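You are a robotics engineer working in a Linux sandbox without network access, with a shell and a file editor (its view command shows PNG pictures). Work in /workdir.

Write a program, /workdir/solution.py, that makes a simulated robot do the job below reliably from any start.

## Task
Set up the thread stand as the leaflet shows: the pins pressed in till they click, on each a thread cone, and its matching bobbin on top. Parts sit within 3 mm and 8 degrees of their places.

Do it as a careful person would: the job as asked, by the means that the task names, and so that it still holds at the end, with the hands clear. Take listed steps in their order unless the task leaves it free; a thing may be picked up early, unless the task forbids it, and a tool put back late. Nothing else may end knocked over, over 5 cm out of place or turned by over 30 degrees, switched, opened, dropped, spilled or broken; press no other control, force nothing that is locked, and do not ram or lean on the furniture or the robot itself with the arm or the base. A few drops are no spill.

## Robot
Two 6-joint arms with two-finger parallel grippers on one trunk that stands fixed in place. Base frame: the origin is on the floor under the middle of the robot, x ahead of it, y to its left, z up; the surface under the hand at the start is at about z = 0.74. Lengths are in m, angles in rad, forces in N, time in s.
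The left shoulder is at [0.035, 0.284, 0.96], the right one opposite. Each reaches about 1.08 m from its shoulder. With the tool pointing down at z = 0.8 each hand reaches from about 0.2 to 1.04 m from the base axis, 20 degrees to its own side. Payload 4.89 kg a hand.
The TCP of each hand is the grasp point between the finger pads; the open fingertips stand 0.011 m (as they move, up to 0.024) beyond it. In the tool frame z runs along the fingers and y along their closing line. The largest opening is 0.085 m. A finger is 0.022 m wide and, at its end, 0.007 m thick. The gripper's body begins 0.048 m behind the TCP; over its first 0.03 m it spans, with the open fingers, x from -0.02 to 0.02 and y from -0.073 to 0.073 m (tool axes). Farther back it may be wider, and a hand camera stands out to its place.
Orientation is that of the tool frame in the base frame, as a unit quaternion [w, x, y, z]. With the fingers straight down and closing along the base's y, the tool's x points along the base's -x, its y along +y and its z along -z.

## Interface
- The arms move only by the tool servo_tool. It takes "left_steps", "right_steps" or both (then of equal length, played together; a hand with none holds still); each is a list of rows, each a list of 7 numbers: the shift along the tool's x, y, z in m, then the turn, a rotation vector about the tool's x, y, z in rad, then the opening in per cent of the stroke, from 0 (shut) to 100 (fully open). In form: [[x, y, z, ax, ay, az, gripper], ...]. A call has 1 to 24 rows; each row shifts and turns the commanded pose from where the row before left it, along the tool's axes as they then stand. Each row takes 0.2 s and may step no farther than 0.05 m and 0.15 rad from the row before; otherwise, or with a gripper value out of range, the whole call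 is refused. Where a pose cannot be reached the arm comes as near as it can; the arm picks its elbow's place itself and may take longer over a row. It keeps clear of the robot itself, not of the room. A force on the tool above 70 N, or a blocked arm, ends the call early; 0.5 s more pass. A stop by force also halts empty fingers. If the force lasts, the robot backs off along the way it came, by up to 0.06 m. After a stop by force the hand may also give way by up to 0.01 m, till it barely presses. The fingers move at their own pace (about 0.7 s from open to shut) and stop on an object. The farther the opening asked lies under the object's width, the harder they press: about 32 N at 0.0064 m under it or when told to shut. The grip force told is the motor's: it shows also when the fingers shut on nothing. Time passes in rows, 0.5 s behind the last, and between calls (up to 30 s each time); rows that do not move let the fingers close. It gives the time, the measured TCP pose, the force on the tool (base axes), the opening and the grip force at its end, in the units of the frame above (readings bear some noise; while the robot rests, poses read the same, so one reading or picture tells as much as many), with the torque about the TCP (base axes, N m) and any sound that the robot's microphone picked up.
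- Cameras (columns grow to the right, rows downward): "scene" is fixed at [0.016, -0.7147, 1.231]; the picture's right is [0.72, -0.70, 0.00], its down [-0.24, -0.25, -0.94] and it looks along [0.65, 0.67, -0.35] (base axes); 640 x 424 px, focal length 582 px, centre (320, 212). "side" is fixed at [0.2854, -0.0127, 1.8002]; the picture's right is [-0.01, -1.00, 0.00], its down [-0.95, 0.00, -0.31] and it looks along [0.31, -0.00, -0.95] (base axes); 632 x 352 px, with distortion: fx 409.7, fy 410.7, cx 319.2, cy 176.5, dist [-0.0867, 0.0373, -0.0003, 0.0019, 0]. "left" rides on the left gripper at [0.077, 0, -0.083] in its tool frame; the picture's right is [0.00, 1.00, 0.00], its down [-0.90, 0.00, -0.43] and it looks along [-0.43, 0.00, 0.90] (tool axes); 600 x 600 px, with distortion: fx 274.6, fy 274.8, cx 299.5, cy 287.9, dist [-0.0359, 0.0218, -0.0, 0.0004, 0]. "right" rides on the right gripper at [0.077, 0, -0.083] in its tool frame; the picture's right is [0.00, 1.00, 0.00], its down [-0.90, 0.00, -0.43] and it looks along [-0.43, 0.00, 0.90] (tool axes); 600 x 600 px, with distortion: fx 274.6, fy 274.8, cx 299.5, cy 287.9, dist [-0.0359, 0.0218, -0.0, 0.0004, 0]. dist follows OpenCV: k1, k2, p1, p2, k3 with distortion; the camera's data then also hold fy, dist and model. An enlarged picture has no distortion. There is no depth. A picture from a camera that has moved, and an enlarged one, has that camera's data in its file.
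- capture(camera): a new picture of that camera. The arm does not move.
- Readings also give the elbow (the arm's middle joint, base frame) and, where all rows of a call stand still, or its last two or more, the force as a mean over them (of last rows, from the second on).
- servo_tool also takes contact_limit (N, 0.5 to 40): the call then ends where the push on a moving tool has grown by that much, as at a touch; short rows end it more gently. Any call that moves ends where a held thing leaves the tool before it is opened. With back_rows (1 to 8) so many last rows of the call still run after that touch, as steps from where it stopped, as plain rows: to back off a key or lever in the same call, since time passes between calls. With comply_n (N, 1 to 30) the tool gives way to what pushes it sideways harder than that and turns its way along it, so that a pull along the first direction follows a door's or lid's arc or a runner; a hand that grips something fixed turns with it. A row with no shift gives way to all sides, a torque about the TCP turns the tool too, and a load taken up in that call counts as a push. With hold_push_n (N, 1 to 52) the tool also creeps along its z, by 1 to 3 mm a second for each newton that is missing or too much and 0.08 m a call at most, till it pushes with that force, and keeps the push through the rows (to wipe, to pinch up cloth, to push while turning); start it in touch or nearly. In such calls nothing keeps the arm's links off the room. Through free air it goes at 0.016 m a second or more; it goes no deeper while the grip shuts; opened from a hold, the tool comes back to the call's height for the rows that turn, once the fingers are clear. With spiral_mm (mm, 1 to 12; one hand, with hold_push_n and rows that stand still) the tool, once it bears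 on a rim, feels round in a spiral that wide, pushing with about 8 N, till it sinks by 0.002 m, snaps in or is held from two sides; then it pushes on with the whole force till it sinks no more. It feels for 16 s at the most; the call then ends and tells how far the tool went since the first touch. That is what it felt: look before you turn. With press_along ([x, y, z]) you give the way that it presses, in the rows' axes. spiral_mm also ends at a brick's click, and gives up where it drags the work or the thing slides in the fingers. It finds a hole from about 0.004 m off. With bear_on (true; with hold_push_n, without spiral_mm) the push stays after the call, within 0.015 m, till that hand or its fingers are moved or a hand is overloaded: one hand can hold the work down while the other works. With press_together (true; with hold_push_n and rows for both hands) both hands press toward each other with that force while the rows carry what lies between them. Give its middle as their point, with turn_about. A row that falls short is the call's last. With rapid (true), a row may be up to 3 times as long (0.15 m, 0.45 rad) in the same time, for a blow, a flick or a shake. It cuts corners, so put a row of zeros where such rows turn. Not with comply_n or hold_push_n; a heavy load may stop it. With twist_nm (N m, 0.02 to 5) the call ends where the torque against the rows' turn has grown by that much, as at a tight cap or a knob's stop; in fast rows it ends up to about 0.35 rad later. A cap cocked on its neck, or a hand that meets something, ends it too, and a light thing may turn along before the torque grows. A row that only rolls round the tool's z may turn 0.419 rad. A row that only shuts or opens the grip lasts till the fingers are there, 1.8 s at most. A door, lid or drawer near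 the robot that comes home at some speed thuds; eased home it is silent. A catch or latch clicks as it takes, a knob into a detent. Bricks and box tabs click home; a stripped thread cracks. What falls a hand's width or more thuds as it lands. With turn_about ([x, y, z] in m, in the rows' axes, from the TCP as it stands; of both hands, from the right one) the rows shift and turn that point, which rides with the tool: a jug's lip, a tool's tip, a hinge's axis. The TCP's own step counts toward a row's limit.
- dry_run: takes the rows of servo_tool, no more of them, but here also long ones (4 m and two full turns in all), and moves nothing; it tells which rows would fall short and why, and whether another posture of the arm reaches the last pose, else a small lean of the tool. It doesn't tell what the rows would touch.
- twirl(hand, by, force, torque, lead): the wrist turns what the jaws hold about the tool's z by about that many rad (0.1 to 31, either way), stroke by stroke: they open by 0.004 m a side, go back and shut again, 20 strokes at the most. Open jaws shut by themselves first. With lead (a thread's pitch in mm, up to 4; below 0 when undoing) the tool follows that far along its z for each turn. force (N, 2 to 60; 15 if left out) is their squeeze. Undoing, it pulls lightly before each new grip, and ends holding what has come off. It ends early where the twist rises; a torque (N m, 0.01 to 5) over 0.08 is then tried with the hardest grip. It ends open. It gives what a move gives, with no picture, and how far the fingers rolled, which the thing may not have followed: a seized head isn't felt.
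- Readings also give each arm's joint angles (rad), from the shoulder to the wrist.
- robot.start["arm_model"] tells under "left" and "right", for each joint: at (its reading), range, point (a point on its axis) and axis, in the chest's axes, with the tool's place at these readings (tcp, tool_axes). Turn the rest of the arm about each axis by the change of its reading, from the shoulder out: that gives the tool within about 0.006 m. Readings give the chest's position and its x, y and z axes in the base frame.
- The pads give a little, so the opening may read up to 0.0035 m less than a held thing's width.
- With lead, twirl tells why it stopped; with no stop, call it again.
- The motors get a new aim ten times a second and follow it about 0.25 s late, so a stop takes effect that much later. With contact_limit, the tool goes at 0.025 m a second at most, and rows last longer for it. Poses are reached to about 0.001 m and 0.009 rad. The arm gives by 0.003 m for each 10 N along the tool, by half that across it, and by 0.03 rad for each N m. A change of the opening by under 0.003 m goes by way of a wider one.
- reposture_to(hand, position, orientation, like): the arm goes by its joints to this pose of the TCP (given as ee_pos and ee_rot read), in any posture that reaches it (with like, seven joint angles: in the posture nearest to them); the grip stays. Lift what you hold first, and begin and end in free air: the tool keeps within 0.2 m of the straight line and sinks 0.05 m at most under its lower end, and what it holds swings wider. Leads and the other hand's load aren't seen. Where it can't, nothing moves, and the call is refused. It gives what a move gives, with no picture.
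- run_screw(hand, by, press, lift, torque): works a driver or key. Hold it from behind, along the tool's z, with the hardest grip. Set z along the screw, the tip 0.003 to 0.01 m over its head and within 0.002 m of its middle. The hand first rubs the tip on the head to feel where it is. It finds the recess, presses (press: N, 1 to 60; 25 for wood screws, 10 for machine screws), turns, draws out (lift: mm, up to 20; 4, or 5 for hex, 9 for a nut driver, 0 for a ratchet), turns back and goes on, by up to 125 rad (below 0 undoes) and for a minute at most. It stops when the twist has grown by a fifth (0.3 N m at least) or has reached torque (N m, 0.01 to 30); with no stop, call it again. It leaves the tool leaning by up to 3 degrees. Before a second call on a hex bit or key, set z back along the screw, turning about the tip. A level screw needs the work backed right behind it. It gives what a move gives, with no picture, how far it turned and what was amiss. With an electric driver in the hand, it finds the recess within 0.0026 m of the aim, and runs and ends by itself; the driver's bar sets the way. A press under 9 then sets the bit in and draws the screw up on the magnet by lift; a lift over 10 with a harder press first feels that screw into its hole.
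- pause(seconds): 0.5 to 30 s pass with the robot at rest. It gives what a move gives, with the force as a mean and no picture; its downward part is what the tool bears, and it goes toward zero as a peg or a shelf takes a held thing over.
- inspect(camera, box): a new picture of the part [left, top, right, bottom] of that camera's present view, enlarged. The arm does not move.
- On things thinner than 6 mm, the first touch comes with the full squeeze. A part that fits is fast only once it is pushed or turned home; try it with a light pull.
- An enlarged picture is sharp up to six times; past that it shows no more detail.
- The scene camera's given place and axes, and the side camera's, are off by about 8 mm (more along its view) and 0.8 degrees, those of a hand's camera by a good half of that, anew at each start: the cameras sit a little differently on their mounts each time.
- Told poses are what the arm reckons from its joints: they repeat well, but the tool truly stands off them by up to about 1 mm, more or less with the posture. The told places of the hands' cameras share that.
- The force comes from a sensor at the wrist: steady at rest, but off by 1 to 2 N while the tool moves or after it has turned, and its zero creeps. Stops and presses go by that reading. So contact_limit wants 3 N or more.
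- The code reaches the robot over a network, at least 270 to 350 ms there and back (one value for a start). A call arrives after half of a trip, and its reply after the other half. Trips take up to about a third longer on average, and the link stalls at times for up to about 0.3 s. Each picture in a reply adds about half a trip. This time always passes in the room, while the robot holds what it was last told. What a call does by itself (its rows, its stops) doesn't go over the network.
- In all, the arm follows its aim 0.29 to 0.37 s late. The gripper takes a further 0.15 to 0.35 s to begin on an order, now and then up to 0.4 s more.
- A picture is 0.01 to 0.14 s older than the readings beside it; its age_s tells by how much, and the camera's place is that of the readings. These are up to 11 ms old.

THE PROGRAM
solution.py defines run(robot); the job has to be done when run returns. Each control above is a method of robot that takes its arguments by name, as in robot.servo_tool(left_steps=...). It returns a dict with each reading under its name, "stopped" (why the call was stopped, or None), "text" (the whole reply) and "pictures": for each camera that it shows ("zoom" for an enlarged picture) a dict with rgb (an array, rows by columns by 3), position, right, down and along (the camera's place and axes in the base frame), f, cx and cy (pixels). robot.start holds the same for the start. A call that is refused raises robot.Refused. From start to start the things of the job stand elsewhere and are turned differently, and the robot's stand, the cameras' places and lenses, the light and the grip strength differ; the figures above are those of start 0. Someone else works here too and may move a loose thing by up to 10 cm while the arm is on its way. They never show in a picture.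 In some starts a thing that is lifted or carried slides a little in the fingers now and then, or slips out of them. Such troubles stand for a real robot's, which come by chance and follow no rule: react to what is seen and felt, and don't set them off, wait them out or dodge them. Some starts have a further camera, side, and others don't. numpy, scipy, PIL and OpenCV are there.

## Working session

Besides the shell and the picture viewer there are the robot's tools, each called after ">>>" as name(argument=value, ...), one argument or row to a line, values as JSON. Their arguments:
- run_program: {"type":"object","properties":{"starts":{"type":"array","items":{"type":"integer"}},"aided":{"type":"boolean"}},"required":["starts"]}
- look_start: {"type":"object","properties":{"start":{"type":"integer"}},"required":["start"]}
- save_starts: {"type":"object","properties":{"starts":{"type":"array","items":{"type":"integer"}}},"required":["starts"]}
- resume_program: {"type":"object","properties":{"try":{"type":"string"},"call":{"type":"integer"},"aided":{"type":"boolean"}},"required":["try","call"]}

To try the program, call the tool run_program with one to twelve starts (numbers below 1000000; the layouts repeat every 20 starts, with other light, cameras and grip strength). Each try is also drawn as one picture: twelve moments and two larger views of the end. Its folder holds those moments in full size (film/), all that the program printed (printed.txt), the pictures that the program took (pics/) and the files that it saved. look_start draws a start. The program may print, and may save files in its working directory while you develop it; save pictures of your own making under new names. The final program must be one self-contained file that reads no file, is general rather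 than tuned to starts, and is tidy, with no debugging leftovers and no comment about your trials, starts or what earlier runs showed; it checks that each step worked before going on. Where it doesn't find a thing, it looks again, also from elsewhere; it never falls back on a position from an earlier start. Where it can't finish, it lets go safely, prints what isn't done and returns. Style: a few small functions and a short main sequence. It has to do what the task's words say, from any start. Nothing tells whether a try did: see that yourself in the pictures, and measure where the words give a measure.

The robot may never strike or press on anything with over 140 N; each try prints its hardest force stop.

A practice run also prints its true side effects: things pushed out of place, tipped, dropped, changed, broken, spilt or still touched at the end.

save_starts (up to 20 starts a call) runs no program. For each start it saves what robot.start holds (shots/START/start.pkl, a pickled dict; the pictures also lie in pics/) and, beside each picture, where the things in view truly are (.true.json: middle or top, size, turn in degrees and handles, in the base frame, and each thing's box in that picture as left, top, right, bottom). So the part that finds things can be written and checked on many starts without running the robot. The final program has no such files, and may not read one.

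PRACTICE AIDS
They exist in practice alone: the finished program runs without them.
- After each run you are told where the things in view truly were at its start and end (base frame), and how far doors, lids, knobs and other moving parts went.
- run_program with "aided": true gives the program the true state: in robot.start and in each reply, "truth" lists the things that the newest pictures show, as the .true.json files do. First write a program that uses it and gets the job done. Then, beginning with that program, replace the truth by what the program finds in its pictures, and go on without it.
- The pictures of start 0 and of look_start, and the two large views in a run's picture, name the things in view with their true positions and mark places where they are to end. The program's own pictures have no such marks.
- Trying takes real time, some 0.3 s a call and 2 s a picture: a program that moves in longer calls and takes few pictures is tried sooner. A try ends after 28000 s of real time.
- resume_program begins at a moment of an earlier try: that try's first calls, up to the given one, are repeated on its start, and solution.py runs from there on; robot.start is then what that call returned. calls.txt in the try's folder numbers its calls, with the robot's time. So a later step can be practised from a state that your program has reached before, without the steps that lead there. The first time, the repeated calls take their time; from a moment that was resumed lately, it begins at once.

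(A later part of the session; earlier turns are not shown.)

```bash
cd /workdir && ls && cat src/a_head.py
```

```text
ba1.py
dev.py
leaf.py
lib0.py
m.py
mont.py
p1.py
p2.py
p3.py
p4.py
p5.py
pics
runs
shots
solution.py
src
start0
t1.py
t2.py
t3.py
v
"""Set up the thread stand: press in six pins, put a cone on each, then its bobbin.

All things are found by fitting their outlines to pictures of the hand cameras.
Poses are 4 x 4 matrices in the base frame; a thing's origin is the middle of its foot.
"""
from dataclasses import dataclass, field, replace
from itertools import product

import cv2
import numpy as np
from numpy.linalg import inv, norm
from scipy.optimize import least_squares
from scipy.spatial.transform import Rotation

MM = 0.001
UP = np.array([0.0, 0.0, 1.0])
TABLE_Z = 0.74
MAT = 3 * MM
HUES = {"red": 0, "orange": 22, "yellow": 47, "green": 138, "blue": 217, "purple": 277}

# Turned parts as (radius, height) from foot to top; boards as boxes and holes.
PROFILES = {
    "hole": MM * np.array([(3.5, -0.01), (3.5, 0)]),
    "pin": MM * np.array([(2.2, 0), (3.1, 1.2), (3.1, 12), (8, 12), (8, 20.6), (3, 21), (3, 93), (1.2, 99)]),
    "cone": MM * np.array([(3.5, 0), (21, 0), (21, 4.2), (18.5, 4.8), (16.5, 52), (7.5, 54), (7.5, 56), (3.5, 56)]),
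    "bobbin": MM * np.array([(3.5, 0), (12.5, 0), (12.5, 0.9), (11.3, 0.9), (11.3, 10.6), (12.5, 11.5), (3.5, 11.5)]),
}
BOXES = {
    "stand": MM * np.array([[(-68, -118, 0), (0, 118, 22)], [(0, -118, 0), (68, 118, 44)]]),
    "block": MM * np.array([[(-44, -68, 0), (44, 68, 18)]]),
}
HOLES = {
    "stand": MM * np.array([(x, y, z) for x, z in ((34, 44), (-34, 22)) for y in (74, 0, -74)]),
    "block": MM * np.array([(x, y, 18) for x in (-24, 24) for y in (48, 0, -48)]),
}
TENON = 12 * MM


# ---------------------------------------------------------------- geometry

def pose(position=(0, 0, 0), turn=(0, 0, 0)):
    T = np.eye(4)
    T[:3, :3] = Rotation.from_rotvec(turn).as_matrix()
    T[:3, 3] = position
    return T


def apply(T, points):
    return np.asarray(points) @ T[:3, :3].T + T[:3, 3]


def turn_of(T):
    return Rotation.from_matrix(T[:3, :3]).as_rotvec()


def unit(v):
    return v / (norm(v, axis=-1, keepdims=True) + 1e-12)


def circle(radius, height, count=24):
    a = np.arange(count) * 2 * np.pi / count
    return np.c_[radius * np.cos(a), radius * np.sin(a), np.full(count, height)]


def corners(box):
    return np.array(list(product(*np.transpose(box))))


def tool_pose(position, yaw=0.0, pitch=0.0, roll=0.0):
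    """Fingers down and camera toward the robot at zero angles; pitch raises the camera."""
    return pose(position, yaw * UP) @ pose(turn=(0, np.pi + pitch, 0)) @ pose(turn=(roll, 0, 0))


@dataclass(eq=False)
class Thing:
    kind: str
    colour: str
    T: np.ndarray = field(default_factory=pose)
    score: float = 0.0

    @property
    def length(self):
        return PROFILES[self.kind][-1, 1] if self.kind in PROFILES else BOXES[self.kind][-1, 1, 2]

    @property
    def axis(self):
        return self.T[:3, 2]

    def at(self, share):
        """The point on the axis at this share of the length: 0 is the foot, 1 the top."""
        return self.T[:3, 3] + share * self.length * self.axis

    def moved(self, T):
        return replace(self, T=T @ self.T)

    def holes(self):
        return [Thing("hole", "dark", self.T @ pose(hole)) for hole in HOLES[self.kind]]

    def solids(self):
        """Convex pieces that make up the thing, each as its corner points."""
        if self.kind in BOXES:
            return [apply(self.T, corners(box)) for box in BOXES[self.kind]]
        profile = PROFILES[self.kind]
        return [apply(self.T, np.r_[circle(*a), circle(*b)]) for a, b in zip(profile, profile[1:]) if b[1] > a[1]]

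    def hides(self, points, eye):
        """For each point, whether the thing stands between it and the eye."""
        steps = np.arange(1, 120, 1.5)[:, None, None] * MM
        ray = apply(inv(self.T), points + steps * unit(eye - points))
        if self.kind in BOXES:
            return np.any([((ray > low) & (ray < high)).all(-1) for low, high in BOXES[self.kind]], (0, 1))
        radius, height = PROFILES[self.kind].T
        return (np.hypot(ray[..., 0], ray[..., 1]) < np.interp(ray[..., 2], height, radius, 0, 0) - 0.05 * MM).any(0)

    def outline(self, eye):
        """Points along the edges that show from the eye, and the edges' directions there."""
        if self.kind in BOXES:
            lines = board_lines(self.kind)
        else:
            lines = turned_lines(PROFILES[self.kind], apply(inv(self.T), eye))
        points = apply(self.T, np.vstack([p for p, _ in lines]))
        ways = np.vstack([w for _, w in lines]) @ self.T[:3, :3].T
        shown = ~self.hides(points, eye)
        return points[shown], ways[shown]


def rim(radius, height, centre=(0, 0, 0)):
    points = circle(radius, height, int(16 + 2 * radius / MM))
    return points + centre, unit(np.cross(UP, points))


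def line(a, b, spacing):
    count = int(norm(b - a) / spacing)
    return a + np.outer((np.arange(count) + 0.5) / max(count, 1), b - a), np.tile(unit(b - a), (count, 1))


def board_lines(kind):
    lines = [rim(3.5 * MM, 0, hole) for hole in HOLES[kind]]
    for box in BOXES[kind]:
        top = corners(box)[[1, 3, 7, 5, 1]]
        lines += [line(a, b, 4 * MM) for a, b in zip(top, top[1:])]
    return lines


def turned_lines(profile, eye):
    """The sharp rims of a turned part, and the lines where its flanks turn away from the eye."""
    ways = unit(np.diff(profile, axis=0))
    sharp = np.r_[True, (ways[1:] * ways[:-1]).sum(1) < 0.6, True]
    lines = [rim(*corner) for corner in profile[sharp]]
    for (r0, h0), (r1, h1) in zip(profile, profile[1:]):
        radius = r0 + (r1 - r0) * (eye[2] - h0) / (h1 - h0 + 1e-9)
        if abs(radius) < norm(eye[:2]):
            for side in (-1, 1):
                a = np.arctan2(eye[1], eye[0]) + side * np.arccos(radius / norm(eye[:2]))
                out = np.array([np.cos(a), np.sin(a), 0])
                lines.append(line(r0 * out + h0 * UP, r1 * out + h1 * UP, 2 * MM))
    return lines


def fingertip(gap):
    """How far the fingertips stand beyond the TCP at this opening."""
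    return np.interp(gap / MM, (0, 25, 42, 60, 85), (24, 23.4, 21.7, 18.6, 11)) * MM


def gripper_boxes(gap):
    """Fingers, body and wrist as boxes in the tool frame."""
    g, tip = gap / 2 / MM, fingertip(gap) / MM
    side = np.array([[(-11, g, tip - 41), (11, g + 7, tip)], [(-8, g + 7, tip - 41), (8, g + 13, tip - 6)],
                     [(-15, g, tip - 60), (15, g + 38, tip - 42)], [(-20, 0, -90), (20, g / 4 + 63, -44)]])
    body = [[(-38, -38, -190), (38, 38, -104)], [(-58, -17, -124), (-30, 17, -84)]]
    return MM * np.r_[side, np.sort(side * (1, -1, 1), 1), body]
```

```bash
cd /workdir && cat src/b_vision.py
```

```text
# ---------------------------------------------------------------- seeing

@dataclass(eq=False)
class View:
    """A picture with its camera's pose T (x right, y down, z along) and lens."""
    rgb: np.ndarray
    T: np.ndarray
    f: float
    centre: np.ndarray
    tool: np.ndarray
    gap: float
    held: Thing = None

    @property
    def eye(self):
        return self.T[:3, 3]

    def project(self, points):
        local = (np.asarray(points) - self.eye) @ self.T[:3, :3]
        return local[..., :2] / np.maximum(local[..., 2:], MM) * self.f + self.centre

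    def rays(self, pixels):
        return np.c_[(pixels - self.centre) / self.f, np.ones(len(pixels))] @ self.T[:3, :3].T

    def pixel_size(self, point):
        return max((point - self.eye) @ self.T[:3, 2], 0.03) / self.f

    def shows(self, points):
        """For each point, whether it is in the picture and not behind the gripper or its load."""
        pixels = self.project(points)
        framed = ((pixels > 2) & (pixels < np.array(self.rgb.shape[1::-1]) - 3)).all(1)
        eye = apply(inv(self.tool), self.eye)
        boxes = gripper_boxes(self.gap) + np.array([[-MM], [MM]])
        cross = (boxes[:, :, None] - eye) / (apply(inv(self.tool), points) - eye + 1e-9)
        enter, leave = cross.min(1).max(-1), cross.max(1).min(-1)
        clear = ~((enter < leave) & (enter < 1) & (leave > 0)).any(0)
        return framed & clear & (~self.held.hides(points, self.eye) if self.held else True)

    def edges(self, thing):
        """The thing's outline in this picture: points, pixels, normals, and which of them show."""
        points, ways = thing.outline(self.eye)
        pixels = self.project(points)
        normals = unit(self.project(points + ways * 0.1 * MM) - pixels)[:, ::-1] * (1, -1)
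        return points, pixels, normals, self.shows(points)


def sample(image, pixels):
    pixels = pixels.astype(np.float32)
    return cv2.remap(image, pixels[..., 0], pixels[..., 1], cv2.INTER_LINEAR, borderMode=cv2.BORDER_REPLICATE)


def fill(image, pixels, value):
    cv2.fillConvexPoly(image, cv2.convexHull(np.round(pixels).astype(np.int32)), float(value))


def likeness(rgb, colour):
    """How much each pixel has this colour, from 0 to 1."""
    hue, saturation, value = np.moveaxis(cv2.cvtColor(rgb, cv2.COLOR_RGB2HSV), -1, 0)
    if colour == "dark":
        return np.interp(value, (0.25, 0.45), (1, 0))
    if colour == "white":
        return np.interp(saturation, (0.25, 0.4), (1, 0)) * np.interp(value, (0.25, 0.7), (0, 1))
    off = abs((hue - HUES.get(colour, 31) + 180) % 360 - 180)
    width = {"red": 10, "orange": 7, "yellow": 7, "wood": 12}.get(colour, 20)
    vivid = {"orange": 0.5, "yellow": 0.45, "wood": 0.32}.get(colour, 0.35)
    return (np.interp(off, (width, width + 6), (1, 0)) * np.interp(saturation, (vivid - 0.1, vivid + 0.05), (0, 1))
            * np.interp(value, (0.06, 0.14), (0, 1)))


def edge_directions(rgb):
    """Cosine and sine of twice each edge's direction; they fade out where there is no edge."""
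    smooth = cv2.GaussianBlur(rgb, (0, 0), 0.8)
    gx, gy = cv2.Sobel(smooth, -1, 1, 0, scale=1 / 8), cv2.Sobel(smooth, -1, 0, 1, scale=1 / 8)
    xx, xy, yy = (gx * gx).sum(2), (gx * gy).sum(2), (gy * gy).sum(2)
    strength = xx + yy + 0.015 ** 2
    return (xx - yy) / strength, 2 * xy / strength


def scan(view, guess, radius):
    """Slide the guess level by up to `radius` to where its outline and colour suit the picture best."""
    points, ways = guess.outline(view.eye)
    shown = view.shows(points)
    if shown.sum() < 20:
        return replace(guess, score=0.0)
    level, eye = guess.at(0.5)[2], view.eye
    cell = 1.5 * MM if guess.kind in BOXES else max(view.pixel_size(guess.at(0.5)), 0.5 * MM)

    def flat(p):
        return (eye + (p - eye) * (level - eye[2]) / np.minimum(p[:, 2:] - eye[2], -0.02))[:, :2] / cell

    solids = [flat(solid) for solid in guess.solids()]
    low = np.floor(np.vstack(solids).min(0)) - 5
    size = (np.vstack(solids).max(0) - low).astype(int) + 7
    inside = np.zeros(size[::-1], np.float32)
    for solid in solids:
        fill(inside, solid - low, 1)
    around = cv2.dilate(inside, np.ones((9, 9))) - inside
    template = np.zeros((*inside.shape, 3), np.float32)
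    template[..., 2] = 0.5 * inside / inside.sum() - 0.3 * around / around.sum()
    spots = flat(points[shown])
    dx, dy = unit(flat((points + ways * 0.1 * MM)[shown]) - spots).T
    column, row = np.round(spots - low).astype(int).T
    np.add.at(template, (row, column), np.c_[dy * dy - dx * dx, -2 * dx * dy, 0 * dx] / len(dx))

    reach = int(radius / cell)
    x, y = np.meshgrid(*[(low[i] + np.arange(-reach, size[i] + reach)) * cell for i in (0, 1)])
    rgb = sample(view.rgb, view.project(np.dstack([x, y, np.full_like(x, level)])))
    features = np.dstack([*edge_directions(rgb), likeness(rgb, guess.colour)]).astype(np.float32)
    _, score, _, best = cv2.minMaxLoc(cv2.matchTemplate(features, template, cv2.TM_CCORR))
    return replace(guess, T=pose(np.r_[(np.array(best) - reach) * cell, 0]) @ guess.T, score=score)


def nearest_edges(rgb, pixels, normals, reach):
    """Along each normal, the distance in pixels to the likeliest edge, and how clear that is (0 to 1)."""
    steps = np.arange(-np.ceil(2 * reach) - 2, np.ceil(2 * reach) + 3) / 2
    spots = pixels[:, None] + steps[:, None] * normals[:, None]
    along = (normals[:, ::-1] * (1, -1))[:, None]
    colours = np.mean([sample(rgb, spots + k * along) for k in (-1.5, 0, 1.5)], 0)
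    slope = norm(np.gradient(colours, 0.5, axis=1), axis=2)
    before, here, after = slope[:, :-2], slope[:, 1:-1], slope[:, 2:]
    clear = (here >= before) * (here > after) * here ** 2 / (here ** 2 + 0.012 ** 2)
    best = np.arange(len(pixels)), (clear * here ** 0.5 * np.exp(-(steps[1:-1] / reach) ** 2)).argmax(1)
    exact = steps[1:-1] + 0.25 * (after - before) / np.maximum(2 * here - before - after, 1e-6)
    return np.clip(exact[best], -2 * reach, 2 * reach), clear[best]


def refine(view, guess, height=2 * MM, lean=0.1):
    """Fit the outline to the picture's edges; `height` and `lean` say how far these may be off."""
    rgb = cv2.GaussianBlur(view.rgb, (0, 0), 0.8)
    stiffness = 1 / np.array([0.02, 0.02, height, lean, lean, 1 if guess.kind in BOXES else lean])
    thing, total = guess, np.zeros(6)
    for span in (1.5, 1.2, 1.0, 0.8, 0.6, 0.4, 0.3, 0.3):
        points, pixels, normals, shown = view.edges(thing)
        if shown.sum() < 20:
            return replace(guess, score=0.0)
        points, pixels, normals, middle = points[shown], pixels[shown], normals[shown], thing.at(0.5)
        reach = span * max(MM / view.pixel_size(middle), 2) + 0.6
        offset, clear = nearest_edges(rgb, pixels, normals, reach)
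        motions = [np.broadcast_to(e, points.shape) for e in np.eye(3)] + [np.cross(e, points - middle) for e in np.eye(3)]
        slopes = np.array([((view.project(points + 1e-5 * m) - pixels) * normals).sum(1) / 1e-5 for m in motions])
        step = np.zeros(6)
        for _ in range(4):
            weight = clear / (1 + ((offset - step @ slopes) / (0.4 * reach)) ** 2)
            step = np.linalg.solve(slopes * weight @ slopes.T + np.diag(stiffness ** 2),
                                   slopes * weight @ offset - stiffness ** 2 * total)
        total += step
        thing = thing.moved(pose(middle + step[:3], step[3:]) @ pose(-middle))
    return replace(thing, score=np.mean(clear * (abs(offset) < 0.7 * reach)) * colour_share(view, thing))


def colour_share(view, thing):
    """1 where most of the thing's silhouette has its colour, down to 0 where little of it does."""
    inside = np.zeros(view.rgb.shape[:2], np.uint8)
    for solid in thing.solids():
        fill(inside, view.project(solid), 1)
    share = likeness(view.rgb[inside > 0][None], thing.colour).mean()
    return np.interp(share, (0.15, 0.45), (0, 1))


def locate(view, guess, radius=12 * MM, height=2 * MM, lean=0.04):
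    """The thing near the guess; it may lean toward or from the camera by about `lean`."""
    middle = guess.at(0.5)
    hinge = view.tool[:3, 1] if guess is view.held else unit(np.cross(guess.axis, view.eye - middle))
    if guess is view.held:
        view = replace(view, held=None)
    step = 2 * MM / max(guess.length, 20 * MM)
    count = np.ceil(lean / step)
    tries = [scan(view, guess.moved(pose(middle, k * step * hinge) @ pose(-middle)), radius)
             for k in np.arange(-count, count + 1)]
    return best_of(refine(view, t, height, lean) for t in sorted(tries, key=lambda t: t.score)[-3:])


def best_of(things):
    return max(things, key=lambda thing: thing.score)


def patches(view, colour, level):
    """Places, about 6 cm apart, where the picture shows this colour on a level plane."""
    mask = cv2.erode((likeness(view.rgb, colour) > 0.5).astype(np.uint8), np.ones((3, 3)))
    rays = view.rays(np.argwhere(mask)[:, ::-1])
    spots = (view.eye + rays * (level - view.eye[2]) / np.minimum(rays[:, 2:], -0.1))[:, :2]
    _, cell, count = np.unique(np.round(spots / 0.06) @ (1, 1000), return_inverse=True, return_counts=True)
    return [spots[cell == i].mean(0) for i in np.flatnonzero(count > 20)]


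def search(view, guesses, radius=0.035):
    """The best fit to be had from these rough guesses."""
    rough = sorted((scan(view, guess, radius) for guess in guesses), key=lambda thing: thing.score)
    return [locate(view, thing, height=4 * MM) for thing in rough[-3:]]
```

```bash
cd /workdir && cat src/c_hand.py src/z_log.py p5.py dev.py m.py
```

```text
# ---------------------------------------------------------------- the arms

OPEN = 0.085
CAMERA = pose((0.077, 0, -0.083), (0, -np.arcsin(0.43), 0)) @ pose(turn=np.pi / 2 * UP)


class Hand:
    """One arm: the pose it was last sent to, what it holds, and its camera."""

    def __init__(self, robot, name):
        self.robot, self.name, self.side = robot, name, 1 if name == "left" else -1
        self.base = np.add(robot.start["chest position"], robot.start["arm_model"][name]["point"][0])
        self.lens = robot.start["pictures"][name]
        self.mount_error = np.eye(4)
        self.reading_error = np.zeros(3)
        self.load = None
        self.read(robot.start)
        self.T, self.opening = self.measured(), min(self.gap, OPEN)

    def read(self, reply):
        self.reply = reply
        self.gap = reply[self.name + "_finger_gap"]
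        self.force = np.array(reply[self.name + "_force"])

    def measured(self):
        turn = Rotation.from_quat(np.roll(self.reply[self.name + "_ee_rot"], -1)).as_rotvec()
        return pose(self.reply[self.name + "_ee_pos"] - self.reading_error, turn)

    @property
    def held(self):
        return self.load.moved(self.T) if self.load else None

    def wrist(self, T):
        """For a tool pose: the arm's heading, the wrist's three joints, and whether the arm gets there."""
        last = apply(T, (0, 0, -0.242))
        x, y, _ = last - self.base
        heading = np.arctan2(y, x) + self.side * np.arcsin(0.134 / max(np.hypot(x, y), 0.134))
        across = np.array([-np.sin(heading), np.cos(heading), 0])
        link = np.cross(T[:3, 2], across)
        middle = last - 0.1 * unit(link)
        first = middle + 0.134 * self.side * across
        reached = 0.25 < norm(first - self.base) < 0.805 and norm(link) > 0.45 and unit(link) @ T[:3, 0] < 0.985
        return heading, np.array([first, middle, last]), reached

    def reaches(self, T):
        return self.wrist(T)[2]

    def coordinates(self, T):
        """Position, yaw, pitch and roll, the yaw counted the way that the wrist can turn."""
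        yaw, pitch, roll = Rotation.from_matrix(T[:3, :3] * (-1, 1, -1)).as_euler("ZYX")
        heading = self.wrist(T)[0]
        return np.r_[T[:3, 3], heading + (yaw - heading + np.pi) % (2 * np.pi) - np.pi, pitch, -roll]

    def path(self, start, goal):
        a, b = self.coordinates(start), self.coordinates(goal)
        count = 1 + int(max(norm((b - a)[:3]) / 0.04, norm((b - a)[3:]) / 0.125))
        return [tool_pose(c[:3], *c[3:]) for c in np.linspace(a, b, count + 1)[1:]]

    def move(self, *goals, opening=None, **options):
        """Go through the poses in straight lines; False if something stopped the arm."""
        self.opening = self.opening if opening is None else opening
        poses = [self.T]
        for goal in goals:
            poses += self.path(poses[-1], goal)
        steps = [inv(a) @ b for a, b in zip(poses, poses[1:])]
        rows = [np.r_[step[:3, 3], turn_of(step), min(100, 100 * self.opening / OPEN)].tolist() for step in steps]
        for i in range(0, len(rows), 24):
            self.read(self.robot.servo_tool(**{self.name + "_steps": rows[i:i + 24]}, **options))
            if self.reply["stopped"] or "hold_push_n" in options:
                self.T = self.measured()
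                return False
        self.T = poses[-1]
        return True

    def rise(self, distance, **options):
        return self.move(pose(distance * UP) @ self.T, **options)

    def set_jaws(self, opening):
        self.move(self.T, opening=opening)

    def look(self, points, margin=15 * MM):
        """An enlarged picture around the points."""
        whole = View(None, self.T @ CAMERA @ self.mount_error, self.lens["f"],
                     np.array([self.lens["cx"], self.lens["cy"]]), self.T, self.gap)
        size = min(self.lens["rgb"].shape[:2])
        pixels = np.clip(whole.project(points), 0, size)
        half = np.clip(np.ptp(pixels, axis=0).max() / 2 + margin / whole.pixel_size(np.mean(points, 0)), size / 12, size / 2)
        middle = np.clip((pixels.min(0) + pixels.max(0)) / 2, half, size - half)
        box = np.r_[middle - half, middle + half].astype(int).tolist()
        picture = self.robot.inspect(camera=self.name, box=box)["pictures"]["zoom"]
        axes = np.transpose([picture[key] for key in ("right", "down", "along")])
        camera = pose(picture["position"], turn_of(axes))
        self.T = camera @ inv(CAMERA)
        self.reading_error += (self.measured() - self.T)[:3, 3] / 4
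        return View(picture["rgb"].astype(np.float32) / 255, camera @ self.mount_error, picture["f"],
                    np.array([picture["cx"], picture["cy"]]) - 0.5, self.T, self.gap, self.held)

    def viewpoint(self, target, distance, yaw=0.0, pitch=0.0):
        """A pose in reach from which the camera has a free sight of the target."""
        T = tool_pose(target, yaw, pitch) @ pose((-0.04, 0, -distance))
        inward = unit((self.base - target) * (1, 1, 0))
        return next(filter(self.reaches, (pose(d * inward) @ T for d in np.arange(0, 0.4, 0.01))), T)

    def park(self):
        self.move(tool_pose((0.42, 0.52 * self.side, TABLE_Z + 0.3)), opening=OPEN)


def calibrate(hand, stand):
    """Find how the camera really sits on the hand, from the stand's holes seen from all round."""
    sights = []
    for aside, yaw, pitch in ((0.11, 0, 0), (0, 1.5, 0.45), (0, 0.8, -0.4), (-0.08, 0, 0), (0, -0.8, -0.4), (0, -1.5, 0.45)):
        goal = hand.viewpoint(stand.at(1) + (0, hand.side * aside, 0), 0.13, hand.side * yaw, pitch)
        hand.move(goal, goal)
        view = hand.look(np.vstack(stand.solids()))
        for i, hole in enumerate(refine(view, scan(view, stand, 0.03), 10 * MM, 0.02).holes()):
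            seen = refine(view, hole, 0.01 * MM, 1e-4)
            if seen.score > 0.7:
                sights.append((view, i, view.project(seen.at(0))))

    def misses(x):
        holes = apply(stand.T @ pose(x[6:9], x[9:]), HOLES["stand"])
        error = pose(x[:3], x[3:6])
        angles = [(replace(view, T=view.T @ error).project(holes[i]) - pixel) / view.f for view, i, pixel in sights]
        return np.r_[np.ravel(angles) / 5e-4, x / 0.01]

    fit = least_squares(misses, np.zeros(12), loss="cauchy", f_scale=2, x_scale=MM)
    print('CAL', len(sights), fit.x * 1000, np.percentile(abs(fit.fun[:-12]), [50, 90, 100]))
    hand.mount_error = hand.mount_error @ pose(fit.x[:3], fit.x[3:6])
    return replace(stand, T=stand.T @ pose(fit.x[6:9], fit.x[9:]))


import pickle as _pickle, time as _time
np.set_printoptions(precision=2, suppress=True, linewidth=220)
_LOG = []
_look = Hand.look
def _logged_look(self, *a, **k):
    import sys
    v = _look(self, *a, **k)
    _LOG.append(dict(T=v.T, f=v.f, centre=v.centre, tool=v.tool, gap=v.gap, hand=self.name, by=sys._getframe(1).f_code.co_name,
                     held=None if v.held is None else (v.held.kind, v.held.colour, v.held.T)))
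    _pickle.dump(_LOG, open('views.pkl', 'wb'))
    return v
Hand.look = _logged_look
def run(robot):
    L,R=Hand(robot,'left'),Hand(robot,'right')
    L.park()
    def over(h,x,y):
        t=np.array([x,y,TABLE_Z]);h.move(h.viewpoint(t,.28));return h.look(t+corners([(-.13,-.24,0),(.13,.24,0)]),0)
    v=over(R,.68,0)
    t=time.time()
    stand=best_of(search(v,[Thing('stand','wood',pose((*p,TABLE_Z+MAT),a*UP)) for p in patches(v,'wood',TABLE_Z+.03) for a in np.arange(-2,3)*.1]))
    print('stand',stand.at(0)*1000,turn_of(stand.T),stand.score,time.time()-t)
    for h in (R,L):
        s=calibrate(h,stand);print(h.name,s.at(0)*1000,turn_of(s.T)*1000,h.reading_error*1000)
        t=s.at(0)+(.26,0,.1);h.move(h.viewpoint(t,.36,-.35*h.side,-.7));h.look(t+corners([(0,-.24,-.1),(0,.24,.1)]),0)
        for x,y in ((.55,.12),(.78,.12),(.78,.35),(.55,.35)): over(h,x,y*h.side)
        if h is R: h.park()
import time
import pickle,glob,json,time,sys
for f in sorted(glob.glob('/workdir/src/[a-y]_*.py')): exec(compile(open(f).read(),f,'exec'))
np.set_printoptions(precision=2,suppress=True,linewidth=200)
def draw(view,things,box=None,k=1):
    im=(np.clip(view.rgb,0,1)[:,:,::-1]*255).astype('u1').copy();im=cv2.resize(im,None,fx=k,fy=k,interpolation=cv2.INTER_CUBIC)
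    for t in things:
        P,px,n,s=view.edges(t)
        for p in px[s]:
            q=np.round((p+.5)*k-.5).astype(int);im[q[1],q[0]]=(0,255,0) if t.colour!='green' else (0,0,255)
            if k>1: im[q[1]+1,q[0]]=im[q[1],q[0]+1]=im[q[1],q[0]]
        if s.any(): cv2.putText(im,'%.2f'%t.score,tuple((px[s].max(0)*k).astype(int)),0,.4,(255,255,0))
    return im
def tile(ims,cols,S=None,path='/workdir/v/a.png'):
    if S: ims=[cv2.resize(i,(S,S),interpolation=cv2.INTER_AREA) for i in ims]
    ims=list(ims)
    while len(ims)%cols: ims.append(ims[0]*0)
    cv2.imwrite(path,np.vstack([np.hstack(ims[i:i+cols]) for i in range(0,len(ims),cols)]))
import cv2,sys,glob,numpy as np,os
# usage: m.py cols size files...
cols=int(sys.argv[1]);S=int(sys.argv[2]);ims=[]
for f in sys.argv[3:]:
    im=cv2.imread(f);k=S/max(im.shape[:2]);im=cv2.resize(im,None,fx=k,fy=k,interpolation=cv2.INTER_AREA if k<1 else cv2.INTER_CUBIC)
    cv2.putText(im,os.path.basename(f)[:-4],(3,15),0,.5,(0,0,255),1);ims.append(im)
H=max(i.shape[0] for i in ims)
ims=[cv2.copyMakeBorder(i,0,H-i.shape[0],0,S-i.shape[1],0) for i in ims]
while len(ims)%cols: ims.append(ims[0]*0)
cv2.imwrite('/workdir/v/a.png',np.vstack([np.hstack(ims[i:i+cols]) for i in range(0,len(ims),cols)]))
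```

```bash
cd /workdir && ls runs runs/008_start5 runs/008_start5/pics && cat runs/008_start5/printed.txt | head -30; nproc; python m.py 6 300 runs/008_start5/pics/*zoom.png
```

```text
runs:
002_start0
003_start0
004_start0
005_start0
006_start0
006_start20
007_start15
008_start10
008_start12
008_start18
008_start19
008_start2
008_start3
008_start5
008_start7

runs/008_start5:
calls.txt
film
film.png
pics
printed.txt
solution.py
views.pkl

runs/008_start5/pics:
000_left.json
000_left.png
000_right.json
000_right.png
000_scene.json
000_scene.png
000_side.json
000_side.png
003_zoom.json
003_zoom.png
007_zoom.json
007_zoom.png
009_zoom.json
009_zoom.png
012_zoom.json
012_zoom.png
014_zoom.json
014_zoom.png
017_zoom.json
017_zoom.png
019_zoom.json
019_zoom.png
022_zoom.json
022_zoom.png
024_zoom.json
024_zoom.png
027_zoom.json
027_zoom.png
029_zoom.json
029_zoom.png
032_zoom.json
032_zoom.png
036_zoom.json
036_zoom.png
038_zoom.json
038_zoom.png
041_zoom.json
041_zoom.png
043_zoom.json
043_zoom.png
046_zoom.json
046_zoom.png
048_zoom.json
048_zoom.png
051_zoom.json
051_zoom.png
053_zoom.json
053_zoom.png
056_zoom.json
056_zoom.png
058_zoom.json
058_zoom.png
061_zoom.json
061_zoom.png
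stand [634.7   71.65 753.19] [-0.   -0.    0.01] 0.9830714464187622 9.15957522392273
CAL 35 [ 0.12 -1.78 10.97  3.52 -2.62  3.4   2.39 -0.28 -9.96 -0.13  2.65 -4.32] [0.65 1.79 6.37]
right [637.13  71.37 743.24] [-1.   -1.38  1.31] [ 0.24 -1.04  0.47]
CAL 1 [-1.31 -1.5  -0.36  0.34 -0.3   0.02  1.52  1.3   0.31 -0.03  0.06 -0.07] [0. 0. 0.]
left [636.21  72.96 753.5 ] [-0.91 -3.97  5.56] [-0.3  -0.71 -0.3 ]
2
```

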